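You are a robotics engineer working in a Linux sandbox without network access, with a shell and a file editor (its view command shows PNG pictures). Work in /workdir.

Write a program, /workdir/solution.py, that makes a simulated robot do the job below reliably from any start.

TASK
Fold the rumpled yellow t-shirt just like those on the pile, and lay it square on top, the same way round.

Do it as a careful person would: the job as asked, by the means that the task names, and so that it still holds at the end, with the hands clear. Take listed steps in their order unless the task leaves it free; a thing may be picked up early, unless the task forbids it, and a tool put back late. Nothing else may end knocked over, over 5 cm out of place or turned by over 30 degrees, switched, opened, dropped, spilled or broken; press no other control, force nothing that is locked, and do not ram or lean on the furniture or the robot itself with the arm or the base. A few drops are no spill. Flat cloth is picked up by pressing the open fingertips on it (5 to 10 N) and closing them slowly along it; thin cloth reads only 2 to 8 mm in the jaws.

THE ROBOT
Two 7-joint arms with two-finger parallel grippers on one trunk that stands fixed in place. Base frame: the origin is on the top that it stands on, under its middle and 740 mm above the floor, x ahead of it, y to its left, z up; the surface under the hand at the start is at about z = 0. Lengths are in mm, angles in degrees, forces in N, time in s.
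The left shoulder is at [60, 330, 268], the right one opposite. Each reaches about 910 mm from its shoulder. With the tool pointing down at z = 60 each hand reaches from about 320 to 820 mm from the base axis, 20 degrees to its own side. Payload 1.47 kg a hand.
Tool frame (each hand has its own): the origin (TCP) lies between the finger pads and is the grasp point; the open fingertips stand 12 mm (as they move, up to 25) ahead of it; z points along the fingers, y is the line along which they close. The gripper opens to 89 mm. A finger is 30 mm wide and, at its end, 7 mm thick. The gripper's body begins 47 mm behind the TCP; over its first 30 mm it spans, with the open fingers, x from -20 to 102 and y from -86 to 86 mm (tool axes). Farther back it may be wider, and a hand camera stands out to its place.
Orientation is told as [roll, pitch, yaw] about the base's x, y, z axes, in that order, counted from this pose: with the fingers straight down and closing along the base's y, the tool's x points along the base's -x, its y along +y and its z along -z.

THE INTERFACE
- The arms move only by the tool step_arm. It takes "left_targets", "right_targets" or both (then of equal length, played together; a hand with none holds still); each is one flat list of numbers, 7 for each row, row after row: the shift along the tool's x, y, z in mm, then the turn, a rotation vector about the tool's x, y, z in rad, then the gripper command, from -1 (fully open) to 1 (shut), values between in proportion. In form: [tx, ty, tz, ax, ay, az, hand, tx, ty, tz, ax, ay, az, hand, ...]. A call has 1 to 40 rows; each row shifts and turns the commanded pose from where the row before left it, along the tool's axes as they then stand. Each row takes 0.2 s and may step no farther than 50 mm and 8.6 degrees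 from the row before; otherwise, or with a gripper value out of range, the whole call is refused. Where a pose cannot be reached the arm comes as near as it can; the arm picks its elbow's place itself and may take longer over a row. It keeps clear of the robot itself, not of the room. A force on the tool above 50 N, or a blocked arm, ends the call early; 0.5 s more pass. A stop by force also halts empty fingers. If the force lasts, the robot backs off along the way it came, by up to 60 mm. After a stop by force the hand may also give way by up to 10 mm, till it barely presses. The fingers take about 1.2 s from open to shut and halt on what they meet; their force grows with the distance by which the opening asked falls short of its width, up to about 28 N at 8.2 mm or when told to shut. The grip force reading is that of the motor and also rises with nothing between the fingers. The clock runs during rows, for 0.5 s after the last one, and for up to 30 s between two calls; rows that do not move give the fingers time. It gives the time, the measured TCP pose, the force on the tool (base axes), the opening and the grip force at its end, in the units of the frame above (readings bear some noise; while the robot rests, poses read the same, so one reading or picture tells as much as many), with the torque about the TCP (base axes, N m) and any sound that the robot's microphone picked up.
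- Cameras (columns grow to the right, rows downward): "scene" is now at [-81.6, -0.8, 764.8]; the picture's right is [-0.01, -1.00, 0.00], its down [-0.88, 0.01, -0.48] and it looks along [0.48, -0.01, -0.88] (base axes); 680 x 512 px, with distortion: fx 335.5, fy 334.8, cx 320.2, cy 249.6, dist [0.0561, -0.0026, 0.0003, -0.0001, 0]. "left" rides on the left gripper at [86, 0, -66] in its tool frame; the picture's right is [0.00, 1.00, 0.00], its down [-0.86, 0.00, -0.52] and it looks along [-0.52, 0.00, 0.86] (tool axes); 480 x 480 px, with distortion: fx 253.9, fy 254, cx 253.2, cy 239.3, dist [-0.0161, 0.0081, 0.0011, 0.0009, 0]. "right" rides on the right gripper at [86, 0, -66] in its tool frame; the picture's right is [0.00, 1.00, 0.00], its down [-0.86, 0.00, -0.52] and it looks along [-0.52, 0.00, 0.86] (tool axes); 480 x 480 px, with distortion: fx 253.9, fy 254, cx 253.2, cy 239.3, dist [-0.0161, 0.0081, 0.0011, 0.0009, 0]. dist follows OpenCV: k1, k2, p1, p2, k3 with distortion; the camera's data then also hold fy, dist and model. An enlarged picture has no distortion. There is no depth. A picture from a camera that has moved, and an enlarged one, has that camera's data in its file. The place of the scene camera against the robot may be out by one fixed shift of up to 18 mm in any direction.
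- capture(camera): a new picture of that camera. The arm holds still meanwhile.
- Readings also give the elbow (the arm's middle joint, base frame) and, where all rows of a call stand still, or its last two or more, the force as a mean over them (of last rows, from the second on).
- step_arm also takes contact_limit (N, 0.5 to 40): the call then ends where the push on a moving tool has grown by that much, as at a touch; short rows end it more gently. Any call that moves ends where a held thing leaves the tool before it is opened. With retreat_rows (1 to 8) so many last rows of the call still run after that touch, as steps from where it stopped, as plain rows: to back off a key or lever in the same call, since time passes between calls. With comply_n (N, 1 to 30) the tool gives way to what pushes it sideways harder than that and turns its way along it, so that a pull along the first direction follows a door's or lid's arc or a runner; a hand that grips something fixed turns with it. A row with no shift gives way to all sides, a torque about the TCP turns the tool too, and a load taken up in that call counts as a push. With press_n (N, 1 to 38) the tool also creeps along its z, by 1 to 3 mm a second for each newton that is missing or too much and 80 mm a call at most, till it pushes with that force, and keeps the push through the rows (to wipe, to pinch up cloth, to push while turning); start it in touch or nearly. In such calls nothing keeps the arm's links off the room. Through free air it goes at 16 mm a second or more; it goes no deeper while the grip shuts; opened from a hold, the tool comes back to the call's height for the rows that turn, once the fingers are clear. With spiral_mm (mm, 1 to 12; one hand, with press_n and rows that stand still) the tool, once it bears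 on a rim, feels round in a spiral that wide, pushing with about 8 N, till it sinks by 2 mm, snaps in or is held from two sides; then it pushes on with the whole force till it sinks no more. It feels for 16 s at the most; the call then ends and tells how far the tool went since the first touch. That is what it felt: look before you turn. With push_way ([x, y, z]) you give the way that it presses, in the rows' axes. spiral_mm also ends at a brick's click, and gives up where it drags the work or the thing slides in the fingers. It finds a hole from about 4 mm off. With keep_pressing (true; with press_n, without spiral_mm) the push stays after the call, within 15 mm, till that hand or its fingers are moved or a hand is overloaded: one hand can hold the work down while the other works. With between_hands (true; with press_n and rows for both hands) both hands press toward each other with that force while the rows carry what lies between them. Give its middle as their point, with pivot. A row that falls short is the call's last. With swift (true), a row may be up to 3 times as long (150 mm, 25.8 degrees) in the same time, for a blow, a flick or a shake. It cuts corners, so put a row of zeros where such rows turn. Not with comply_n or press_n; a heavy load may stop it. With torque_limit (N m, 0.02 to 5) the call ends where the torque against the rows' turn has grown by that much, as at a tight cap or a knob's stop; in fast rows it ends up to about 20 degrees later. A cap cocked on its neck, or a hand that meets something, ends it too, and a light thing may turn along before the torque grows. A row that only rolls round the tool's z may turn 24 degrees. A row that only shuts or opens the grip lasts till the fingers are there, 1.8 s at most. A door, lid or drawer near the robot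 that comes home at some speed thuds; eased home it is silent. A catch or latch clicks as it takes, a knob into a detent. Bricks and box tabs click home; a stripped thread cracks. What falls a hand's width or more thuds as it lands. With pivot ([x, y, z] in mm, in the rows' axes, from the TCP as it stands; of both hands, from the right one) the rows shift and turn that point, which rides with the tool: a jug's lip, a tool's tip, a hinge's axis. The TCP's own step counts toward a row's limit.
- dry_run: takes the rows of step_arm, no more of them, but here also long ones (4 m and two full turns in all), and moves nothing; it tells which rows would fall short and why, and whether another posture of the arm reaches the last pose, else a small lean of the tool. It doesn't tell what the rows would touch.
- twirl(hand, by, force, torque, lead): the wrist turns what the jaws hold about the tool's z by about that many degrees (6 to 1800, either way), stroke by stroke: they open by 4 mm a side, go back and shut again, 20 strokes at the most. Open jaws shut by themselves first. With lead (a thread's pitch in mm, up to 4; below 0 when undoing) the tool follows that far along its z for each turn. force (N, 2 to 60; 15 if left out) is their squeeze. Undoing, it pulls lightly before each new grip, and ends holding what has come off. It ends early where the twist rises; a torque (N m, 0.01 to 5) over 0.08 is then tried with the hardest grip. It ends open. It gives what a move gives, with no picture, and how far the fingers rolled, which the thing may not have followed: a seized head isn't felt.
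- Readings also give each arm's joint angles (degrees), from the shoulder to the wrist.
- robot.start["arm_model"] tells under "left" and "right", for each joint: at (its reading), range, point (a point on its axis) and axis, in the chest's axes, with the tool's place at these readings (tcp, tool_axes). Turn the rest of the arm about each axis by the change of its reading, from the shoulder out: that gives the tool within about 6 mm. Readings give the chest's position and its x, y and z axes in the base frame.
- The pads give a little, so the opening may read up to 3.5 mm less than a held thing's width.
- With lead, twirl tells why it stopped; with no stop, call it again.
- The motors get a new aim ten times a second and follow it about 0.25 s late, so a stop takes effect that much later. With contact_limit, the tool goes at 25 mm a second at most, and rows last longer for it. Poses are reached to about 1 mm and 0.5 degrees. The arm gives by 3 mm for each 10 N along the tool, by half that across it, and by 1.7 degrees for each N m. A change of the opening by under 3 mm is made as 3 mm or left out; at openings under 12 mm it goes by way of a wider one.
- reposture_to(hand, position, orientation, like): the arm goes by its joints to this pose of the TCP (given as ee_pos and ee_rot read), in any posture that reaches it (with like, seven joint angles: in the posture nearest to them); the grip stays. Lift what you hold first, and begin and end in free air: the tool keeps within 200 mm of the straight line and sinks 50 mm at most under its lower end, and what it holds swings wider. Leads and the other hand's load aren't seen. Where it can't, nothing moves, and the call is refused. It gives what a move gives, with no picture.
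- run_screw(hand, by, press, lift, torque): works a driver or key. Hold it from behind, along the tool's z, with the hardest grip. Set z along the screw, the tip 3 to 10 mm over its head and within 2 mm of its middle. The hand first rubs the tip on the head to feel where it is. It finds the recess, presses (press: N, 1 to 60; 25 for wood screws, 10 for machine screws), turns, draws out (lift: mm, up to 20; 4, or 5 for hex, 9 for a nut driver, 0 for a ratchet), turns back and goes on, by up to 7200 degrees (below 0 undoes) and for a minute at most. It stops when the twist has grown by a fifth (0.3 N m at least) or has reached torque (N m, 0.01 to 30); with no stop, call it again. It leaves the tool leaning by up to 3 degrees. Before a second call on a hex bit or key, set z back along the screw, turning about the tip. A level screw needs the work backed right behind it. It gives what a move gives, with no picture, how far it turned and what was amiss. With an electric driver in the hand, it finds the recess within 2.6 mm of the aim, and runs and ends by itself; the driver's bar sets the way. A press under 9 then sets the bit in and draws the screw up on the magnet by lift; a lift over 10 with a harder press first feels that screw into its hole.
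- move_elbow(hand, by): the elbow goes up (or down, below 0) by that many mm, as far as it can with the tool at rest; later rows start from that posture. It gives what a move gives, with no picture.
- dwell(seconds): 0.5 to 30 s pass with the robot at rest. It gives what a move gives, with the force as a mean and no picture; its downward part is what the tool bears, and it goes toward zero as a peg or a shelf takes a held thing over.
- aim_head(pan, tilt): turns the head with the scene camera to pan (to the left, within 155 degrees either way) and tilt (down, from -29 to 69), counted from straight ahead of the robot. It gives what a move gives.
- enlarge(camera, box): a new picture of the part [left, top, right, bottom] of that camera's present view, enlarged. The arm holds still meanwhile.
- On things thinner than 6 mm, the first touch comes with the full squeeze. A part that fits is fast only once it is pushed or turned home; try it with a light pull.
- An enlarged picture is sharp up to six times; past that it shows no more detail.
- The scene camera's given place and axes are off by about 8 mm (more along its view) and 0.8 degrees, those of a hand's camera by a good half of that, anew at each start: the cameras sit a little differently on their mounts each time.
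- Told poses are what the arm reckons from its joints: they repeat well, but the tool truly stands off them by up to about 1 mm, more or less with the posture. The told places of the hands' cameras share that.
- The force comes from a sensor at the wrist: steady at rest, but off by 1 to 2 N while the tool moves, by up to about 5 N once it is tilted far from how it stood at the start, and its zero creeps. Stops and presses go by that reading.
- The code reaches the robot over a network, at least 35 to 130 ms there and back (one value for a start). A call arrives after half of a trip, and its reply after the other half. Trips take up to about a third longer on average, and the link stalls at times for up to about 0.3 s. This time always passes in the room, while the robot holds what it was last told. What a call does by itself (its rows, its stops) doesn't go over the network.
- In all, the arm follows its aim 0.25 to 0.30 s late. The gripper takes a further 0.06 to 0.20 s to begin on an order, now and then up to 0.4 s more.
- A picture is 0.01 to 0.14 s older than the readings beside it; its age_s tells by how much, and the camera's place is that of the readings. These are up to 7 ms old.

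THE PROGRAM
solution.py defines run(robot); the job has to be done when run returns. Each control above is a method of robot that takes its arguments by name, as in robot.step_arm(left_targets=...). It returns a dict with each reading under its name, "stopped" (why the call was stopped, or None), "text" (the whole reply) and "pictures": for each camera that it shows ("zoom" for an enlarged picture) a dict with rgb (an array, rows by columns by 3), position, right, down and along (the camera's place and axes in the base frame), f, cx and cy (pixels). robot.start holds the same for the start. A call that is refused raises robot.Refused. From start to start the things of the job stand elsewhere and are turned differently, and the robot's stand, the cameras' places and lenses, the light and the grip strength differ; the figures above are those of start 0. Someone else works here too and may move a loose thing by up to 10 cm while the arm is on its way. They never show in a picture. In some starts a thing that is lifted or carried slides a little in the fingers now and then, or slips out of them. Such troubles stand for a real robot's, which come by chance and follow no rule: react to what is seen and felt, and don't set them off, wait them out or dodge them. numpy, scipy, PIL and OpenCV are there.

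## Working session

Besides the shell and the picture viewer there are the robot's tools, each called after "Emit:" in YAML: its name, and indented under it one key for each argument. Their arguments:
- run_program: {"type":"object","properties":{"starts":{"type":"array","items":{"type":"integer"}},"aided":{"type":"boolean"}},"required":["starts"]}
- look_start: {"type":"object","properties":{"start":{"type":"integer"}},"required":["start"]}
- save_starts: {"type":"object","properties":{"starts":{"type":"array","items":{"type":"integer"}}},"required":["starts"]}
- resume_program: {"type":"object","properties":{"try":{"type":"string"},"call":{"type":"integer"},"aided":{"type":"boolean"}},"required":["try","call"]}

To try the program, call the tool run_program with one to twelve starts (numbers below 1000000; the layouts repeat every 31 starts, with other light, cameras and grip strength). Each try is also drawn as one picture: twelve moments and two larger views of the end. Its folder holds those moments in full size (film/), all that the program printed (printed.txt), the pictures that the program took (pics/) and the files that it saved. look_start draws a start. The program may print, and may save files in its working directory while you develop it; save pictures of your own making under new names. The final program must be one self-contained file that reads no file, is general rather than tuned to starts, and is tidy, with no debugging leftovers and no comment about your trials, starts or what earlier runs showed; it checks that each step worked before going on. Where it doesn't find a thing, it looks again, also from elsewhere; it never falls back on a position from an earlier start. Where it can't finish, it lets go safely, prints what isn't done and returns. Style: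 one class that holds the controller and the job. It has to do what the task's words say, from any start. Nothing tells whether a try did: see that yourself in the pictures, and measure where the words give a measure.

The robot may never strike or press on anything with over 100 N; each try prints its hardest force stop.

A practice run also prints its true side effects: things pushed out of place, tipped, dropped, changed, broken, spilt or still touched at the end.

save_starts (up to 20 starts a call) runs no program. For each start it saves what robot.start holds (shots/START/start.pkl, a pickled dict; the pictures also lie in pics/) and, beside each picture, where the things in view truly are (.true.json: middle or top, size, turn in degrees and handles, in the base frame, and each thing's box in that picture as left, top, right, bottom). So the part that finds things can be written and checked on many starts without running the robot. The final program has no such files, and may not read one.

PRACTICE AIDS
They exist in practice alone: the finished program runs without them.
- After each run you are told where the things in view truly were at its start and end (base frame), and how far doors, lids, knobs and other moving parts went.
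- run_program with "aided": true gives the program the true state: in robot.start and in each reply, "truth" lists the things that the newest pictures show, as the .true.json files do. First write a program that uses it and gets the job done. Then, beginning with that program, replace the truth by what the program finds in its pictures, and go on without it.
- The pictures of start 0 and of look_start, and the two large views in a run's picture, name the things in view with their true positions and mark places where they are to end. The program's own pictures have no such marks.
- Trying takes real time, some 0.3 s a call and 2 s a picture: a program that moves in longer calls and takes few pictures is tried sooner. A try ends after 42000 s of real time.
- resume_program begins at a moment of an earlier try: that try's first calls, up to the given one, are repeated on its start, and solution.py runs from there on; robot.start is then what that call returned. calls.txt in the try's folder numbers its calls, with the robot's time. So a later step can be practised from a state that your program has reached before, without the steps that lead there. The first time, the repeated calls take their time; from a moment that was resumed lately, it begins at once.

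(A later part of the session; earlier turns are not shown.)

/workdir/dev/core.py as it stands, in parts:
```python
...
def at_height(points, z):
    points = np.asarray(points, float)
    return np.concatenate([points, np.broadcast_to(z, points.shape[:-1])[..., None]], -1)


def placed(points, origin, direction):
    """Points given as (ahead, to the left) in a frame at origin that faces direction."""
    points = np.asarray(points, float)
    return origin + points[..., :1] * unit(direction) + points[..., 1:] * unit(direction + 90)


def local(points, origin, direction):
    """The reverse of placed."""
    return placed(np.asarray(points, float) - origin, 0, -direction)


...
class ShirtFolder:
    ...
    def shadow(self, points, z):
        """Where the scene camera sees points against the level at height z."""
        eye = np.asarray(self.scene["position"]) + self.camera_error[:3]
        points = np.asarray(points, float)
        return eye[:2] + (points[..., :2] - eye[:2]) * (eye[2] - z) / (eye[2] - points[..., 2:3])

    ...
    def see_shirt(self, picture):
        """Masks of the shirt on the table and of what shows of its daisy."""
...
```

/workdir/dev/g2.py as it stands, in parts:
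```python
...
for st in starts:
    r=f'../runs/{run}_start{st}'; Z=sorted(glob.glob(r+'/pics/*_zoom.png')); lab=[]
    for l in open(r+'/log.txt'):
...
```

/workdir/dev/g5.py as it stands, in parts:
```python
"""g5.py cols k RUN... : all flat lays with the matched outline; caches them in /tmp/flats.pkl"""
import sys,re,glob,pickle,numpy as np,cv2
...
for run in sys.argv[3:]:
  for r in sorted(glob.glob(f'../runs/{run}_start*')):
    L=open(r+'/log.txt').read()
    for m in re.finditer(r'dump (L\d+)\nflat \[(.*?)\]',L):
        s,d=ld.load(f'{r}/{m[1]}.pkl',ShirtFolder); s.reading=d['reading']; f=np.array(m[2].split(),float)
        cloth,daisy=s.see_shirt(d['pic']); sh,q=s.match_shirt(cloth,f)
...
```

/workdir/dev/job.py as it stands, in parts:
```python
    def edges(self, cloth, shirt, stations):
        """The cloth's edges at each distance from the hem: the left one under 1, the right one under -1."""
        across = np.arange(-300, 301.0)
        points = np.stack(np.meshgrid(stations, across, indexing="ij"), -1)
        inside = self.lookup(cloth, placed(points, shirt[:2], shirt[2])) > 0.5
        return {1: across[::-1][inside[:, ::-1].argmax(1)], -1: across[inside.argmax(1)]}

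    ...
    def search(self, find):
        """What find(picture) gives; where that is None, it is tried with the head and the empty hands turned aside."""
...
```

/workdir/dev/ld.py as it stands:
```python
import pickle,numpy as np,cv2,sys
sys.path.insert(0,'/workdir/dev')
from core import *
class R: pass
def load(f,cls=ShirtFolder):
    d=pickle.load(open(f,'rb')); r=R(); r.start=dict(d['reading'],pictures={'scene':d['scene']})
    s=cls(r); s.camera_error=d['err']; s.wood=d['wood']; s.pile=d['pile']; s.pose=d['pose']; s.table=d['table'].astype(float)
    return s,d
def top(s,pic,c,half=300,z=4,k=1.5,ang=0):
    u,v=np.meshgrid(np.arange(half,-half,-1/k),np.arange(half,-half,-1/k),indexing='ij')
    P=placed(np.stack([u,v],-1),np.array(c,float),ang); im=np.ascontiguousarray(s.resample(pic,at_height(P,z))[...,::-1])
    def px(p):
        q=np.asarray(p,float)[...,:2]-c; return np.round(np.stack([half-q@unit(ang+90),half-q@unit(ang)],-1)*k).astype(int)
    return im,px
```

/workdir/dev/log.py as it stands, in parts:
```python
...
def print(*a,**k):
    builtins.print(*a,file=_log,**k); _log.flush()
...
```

View /tmp/a.png

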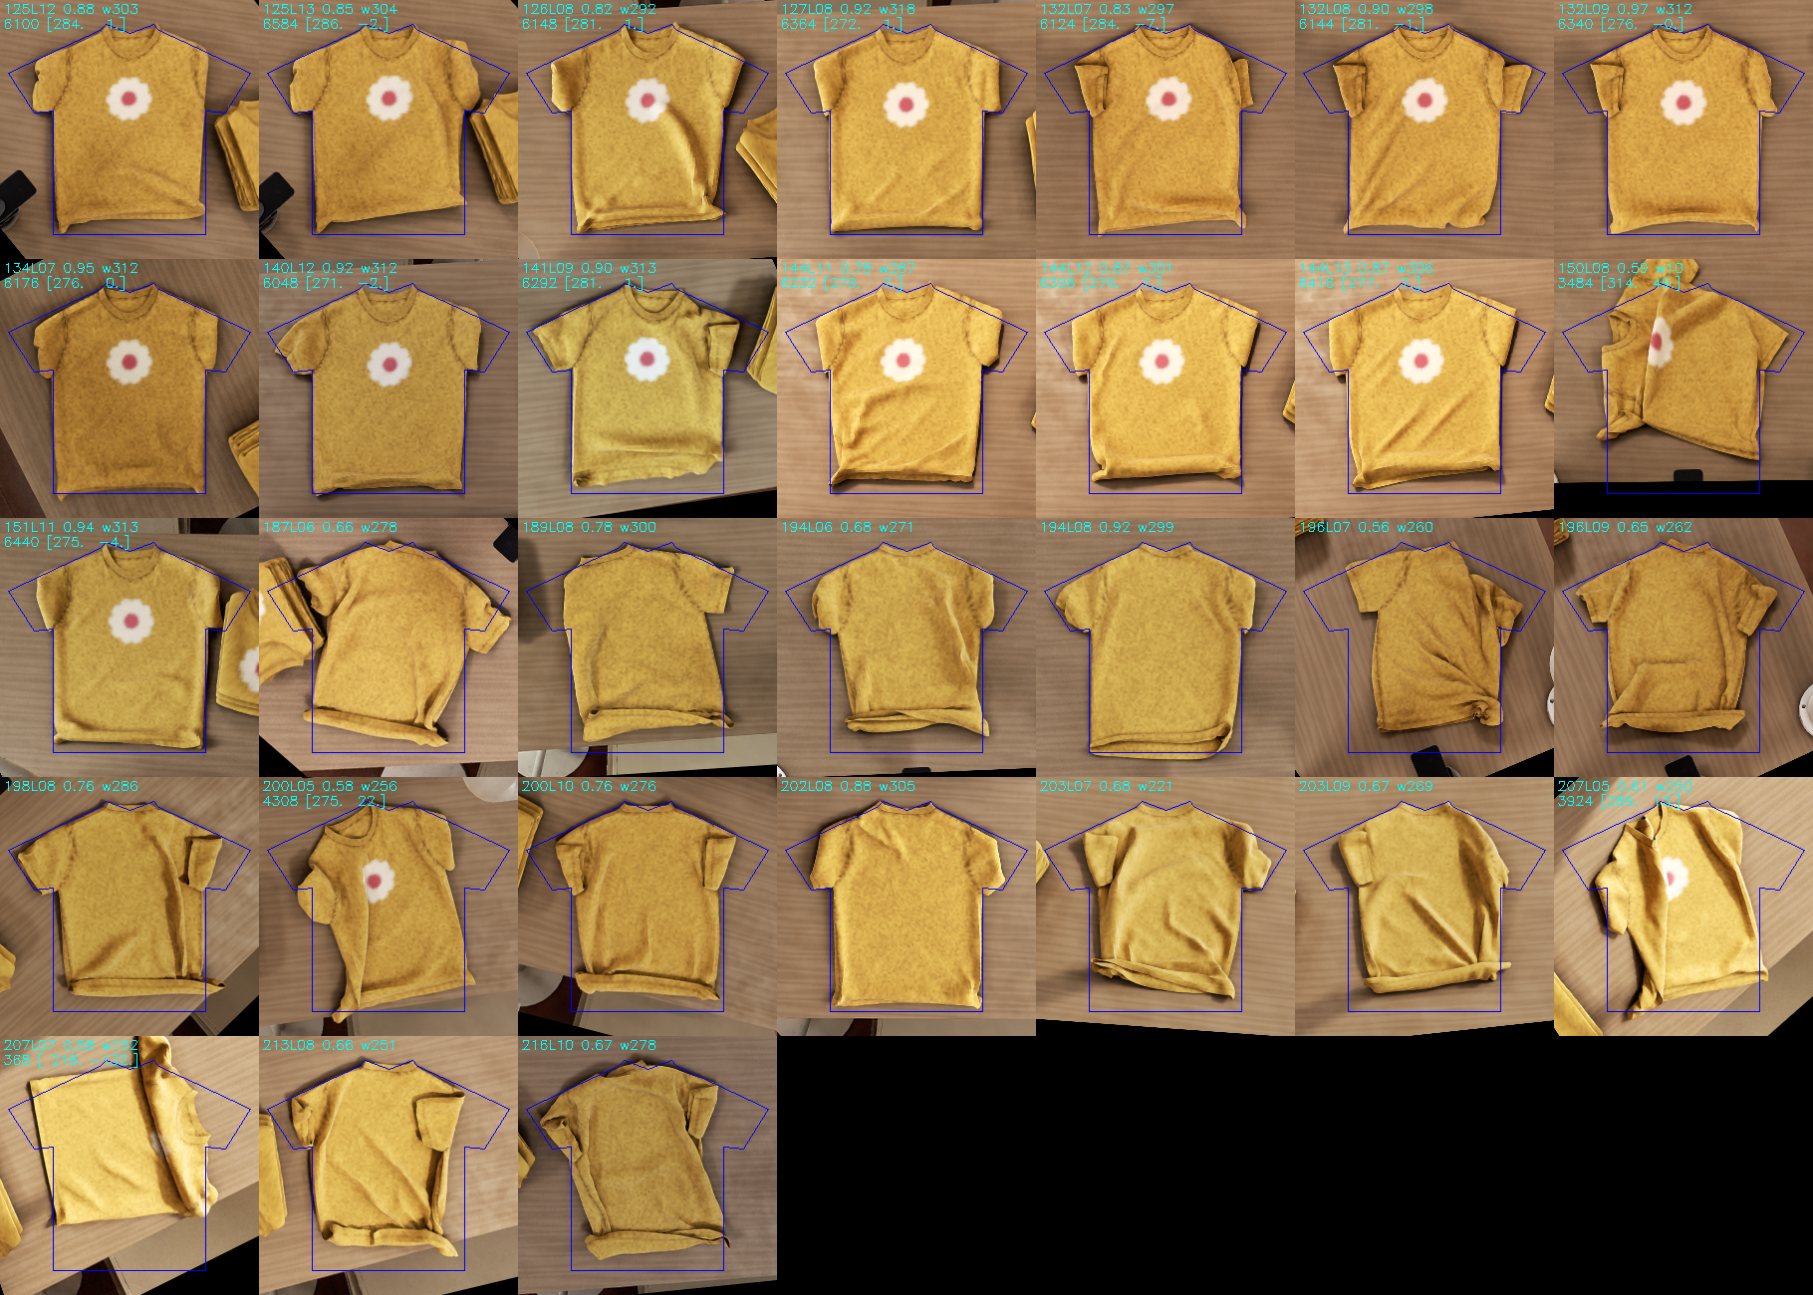

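```bash
cd /workdir/dev; sed -n '/def place_to_drape/,/def place_to_swap/p;/def drape/,/def lay_by_hem/p' job_v3.py; cat > g6.py <<'E'
"""sleeve holds and the drapes that followed, where a hem hold came next"""
import sys,re,glob,numpy as np,cv2
ims=[]
for run in sys.argv[1:]:
  for r in sorted(glob.glob(f'../runs/{run}_start*')):
    Z=sorted(glob.glob(r+'/pics/*_zoom.png')); lab=[]
    for l in open(r+'/log.txt'):
        if l.startswith('zoom'): lab.append([])
        elif lab and l.startswith('hanging'): lab[-1]=[float(x) for x in l.split()[1:4]]
    H=[i for i,l in enumerate(lab) if l]
    for a,b in zip(H,H[1:]):
        if lab[a][0]>440 and lab[b][0]<352 and lab[b][1]>400 and lab[a][1]>285:
            for i in (a,b-1,b):
                im=cv2.imread(Z[i]); k=200/max(im.shape[:2]); im=cv2.resize(im,None,fx=k,fy=k,interpolation=cv2.INTER_AREA)[:160]; o=np.zeros((160,200,3),np.uint8); o[:im.shape[0],:im.shape[1]]=im
                cv2.putText(o,r.split('start')[1]+' '+' '.join(str(int(x)) for x in lab[i]),(3,12),0,.4,(255,255,0),1); ims.append(o)
while len(ims)%9: ims.append(ims[0]*0)
cv2.imwrite('/tmp/a.png',np.vstack([np.hstack(ims[i:i+9]) for i in range(0,len(ims),9)]))
E
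python g6.py 016 017
```

```text
    def place_to_drape(self, width, drop, way):
        """Where the hands can lay the stretched shirt out and reach its far corners."""
        side = {hand: way * SIDE[hand] * width / 2 for hand in HANDS}
        return self.best_place(90 - 90 * way, np.arange(-40, 41, 10), lambda at, apart: [
            at(self.room, cover([[0, width / 2], [drop, width / 3], [drop, -width / 3], [0, -width / 2]])),
            *(at(self.ease[hand], [[0, side[hand]]]) - 10 for hand in HANDS),
            *(at(self.ease[hand], [[drop - 20, 0.6 * side[hand]]]) for hand in HANDS),
            *(at(self.aloft[hand], [[drop + 50, side[hand]]]) + 20 for hand in HANDS)])[0]

    def place_to_swap(self, way):
    def drape(self, drop, way):
        """Lay the stretched shirt out. Returns the frame along which it trails."""
        drop = np.clip(drop, 240, 450)
        frame = self.place_to_drape(self.span(), drop - 30, way)
        self.lay(frame, way, drop, drop + 40, 20)
        return frame

    def read_drape(self, frame):
        """The draped shirt's mask, its free tips, its own frame and how well that fits."""
        cloth, _ = self.look(placed([[x, y] for x in (0, 340) for y in (-240, 240)], frame[:2], frame[2]))
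        hidden = self.hidden()
        tips = [tip for tip in self.tips(cloth) if local(tip[0], frame[:2], frame[2])[0] > 90
                and not self.lookup(hidden, tip[0] + 10 * unit(tip[1]))]
        if not tips:
            raise Lost("no corner of the shirt lies free")
        guesses = [np.r_[placed(-corner, tip, a), a] for tip, direction, _ in tips[:6]
                   for _, corner, facing in CORNERS for a in direction - facing + np.arange(-18, 19, 6)]
        shirt, matched = self.match_shirt(cloth, guesses, (frame[:2], frame[2] + 180))
        self.note("match", shirt.round(), round(matched), local(shirt[:2], frame[:2], frame[2]).round())
        return cloth, tips, shirt, matched

    @staticmethod
    def hem_is_free(frame, shirt, matched):
        """Whether the matched shirt lies with its hem at the free end of the drape."""
        return matched > 330 and abs(wrap(shirt[2] - frame[2] - 180)) < 32

    def take_diagonal(self, hand):
        """Change grips until the hands hold corners that lie far apart. Returns how far the shirt hangs."""
        for _ in range(4):
            self.draw_out(hand)
            drop, _ = self.hold_up()
            if self.span() > 478:
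                return drop
            self.release([hand])
            self.park([hand])
            hand = OTHER[hand]
        raise Lost("the shirt does not come loose")

    def take_sleeves_and_hem(self, drop):
        """From a hold across the shirt's diagonal go on to both sleeves, and from those to the hem's corners."""
        frame = self.drape(drop, 1)
        cloth, tips, shirt, matched = self.read_drape(frame)
        if self.hem_is_free(frame, shirt, matched):
            self.release()
        else:
            sleeves = placed([corner for kind, corner, _ in CORNERS if kind == "sleeve"], shirt[:2], shirt[2])
            tip, direction, _ = max(tips, key=lambda tip: local(tip[0], frame[:2], frame[2])[0] - 0.7 * tip[2]
                                    + 60 * (matched > 330 and length(sleeves - tip[0]).min() < 30))
            hand = min(HANDS, key=lambda hand: length(tip - self.pose[hand][:2]))
            self.release([hand])
            self.take_corners({hand: (tip, direction)})
            frame = self.drape(*self.hold_up())
            self.release()
            self.park()
            self.watch_pile()
            cloth, _, shirt, matched = self.read_drape(frame)
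            if not self.hem_is_free(frame, shirt, matched):
                raise Lost("the shirt's hem did not come free")
        self.take_hem(cloth, shirt, 1 if abs(wrap(shirt[2])) < 90 else -1)

    def lay_by_hem(self, frame, way, run, bend=0):
```

View /tmp/a.png

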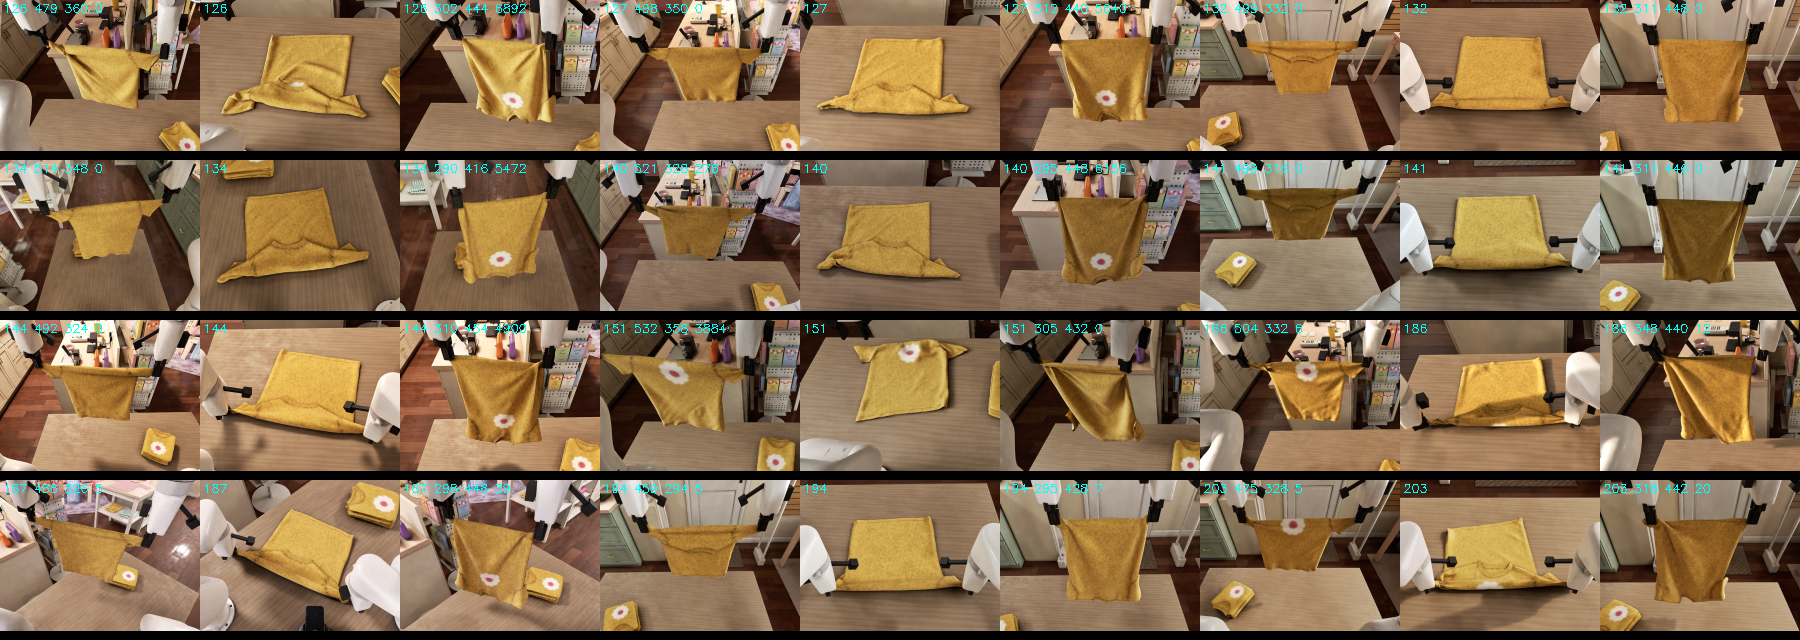

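```bash
cd /workdir/dev; python - <<'E'
import pickle,numpy as np,re
exec(open('core.py').read()+open('job.py').read())
import ld
F={(r.split('start')[1],n):sh for r,n,sh in pickle.load(open('/tmp/flats.pkl','rb'))}
for st,ns in (('126',('L08','L09','L10')),('127',('L08','L09','L10')),('134',('L07','L08','L09')),('140',('L12','L13')),('151',('L11','L12','L13'))):
    sh=F[st,ns[0]]; L=open(f'../runs/016_start{st}/log.txt').read(); old=np.array(re.search(r'dump '+ns[0]+r'\nflat \[(.*?)\]',L)[1].split(),float)
    print(st,'old crease ends in new frame',local(placed([[14,86],[392,86]],old[:2],old[2]),sh[:2],sh[2]).round().tolist(), re.findall(r'\npile \[(.*?)\]',L)[-1])
    for n in ns:
        s,d=ld.load(f'../runs/016_start{st}/{n}.pkl',ShirtFolder); s.reading=d['reading']; c,D=s.see_shirt(d['pic']); P=local(s.grid[c],sh[:2],sh[2])
        e=s.edges(c,sh,np.array([50.,278,380])); dz=local(s.shadow(at_height(s.grid[D].mean(0),4.),4 if n==ns[0] else 11),sh[:2],sh[2])
        print('  ',n,'daisy',dz.round(),D.sum()*4,'L',e[1],'R',e[-1],'s',np.percentile(P[:,0],[.5,99.95]).round())
E
```

```text
126 old crease ends in new frame [[25.0, 76.0], [402.0, 108.0]]  296.8 -243.2   30.7
   L08 daisy [281.   1.] 6148 L [152. 199. 165.] R [-160. -171. -189.] s [ 17. 438.]
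   L09 daisy [285.  12.] 4792 L [ 95. 110. 125.] R [-142. -159. -189.] s [ 13. 447.]
   L10 daisy [294.  -2.] 5932 L [ 91. 104. 119.] R [-92. -69. -60.] s [ 13. 446.]
127 old crease ends in new frame [[22.0, 86.0], [400.0, 78.0]]  299.8 -352.1    3.7
   L08 daisy [272.   1.] 6364 L [159. 178. 158.] R [-155. -196. -181.] s [ 15. 433.]
   L09 daisy [275.  17.] 6188 L [103. 103. 102.] R [-141. -186. -163.] s [  2. 434.]
   L10 daisy [280.  12.] 6768 L [96. 97. 94.] R [-77. -76. -80.] s [ -3. 435.]
134 old crease ends in new frame [[16.0, 84.0], [394.0, 85.0]] 689.3 124.4  94.4
   L07 daisy [276.   0.] 6176 L [153. 191. 148.] R [-155. -181. -174.] s [  5. 435.]
   L08 daisy [279.  19.] 5844 L [107. 106. 109.] R [-135. -169. -163.] s [ -5. 440.]
   L09 daisy [278.  13.] 5532 L [102. 101. 102.] R [-76. -72. -74.] s [ -5. 444.]
140 old crease ends in new frame [[16.0, 85.0], [394.0, 87.0]]  302.6 -446.1  356.7
   L12 daisy [271.  -2.] 6048 L [159. 211. 153.] R [-152. -185. -183.] s [ 12. 430.]
   L13 daisy [279.  16.] 6016 L [107. 102. 102.] R [-137. -177. -167.] s [  1. 436.]
151 old crease ends in new frame [[29.0, 90.0], [407.0, 73.0]]  373.  -114.1  348.7
   L11 daisy [275.  -4.] 6440 L [156. 180. 177.] R [-155. -193. -175.] s [ 18. 430.]
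   L12 daisy [283.   8.] 6040 L [110.  86.  77.] R [-139. -189. -165.] s [  5. 432.]
   L13 daisy [281.  -2.] 6636 L [102.  84.  73.] R [ -69.  -97. -108.] s [ -2. 429.]
```

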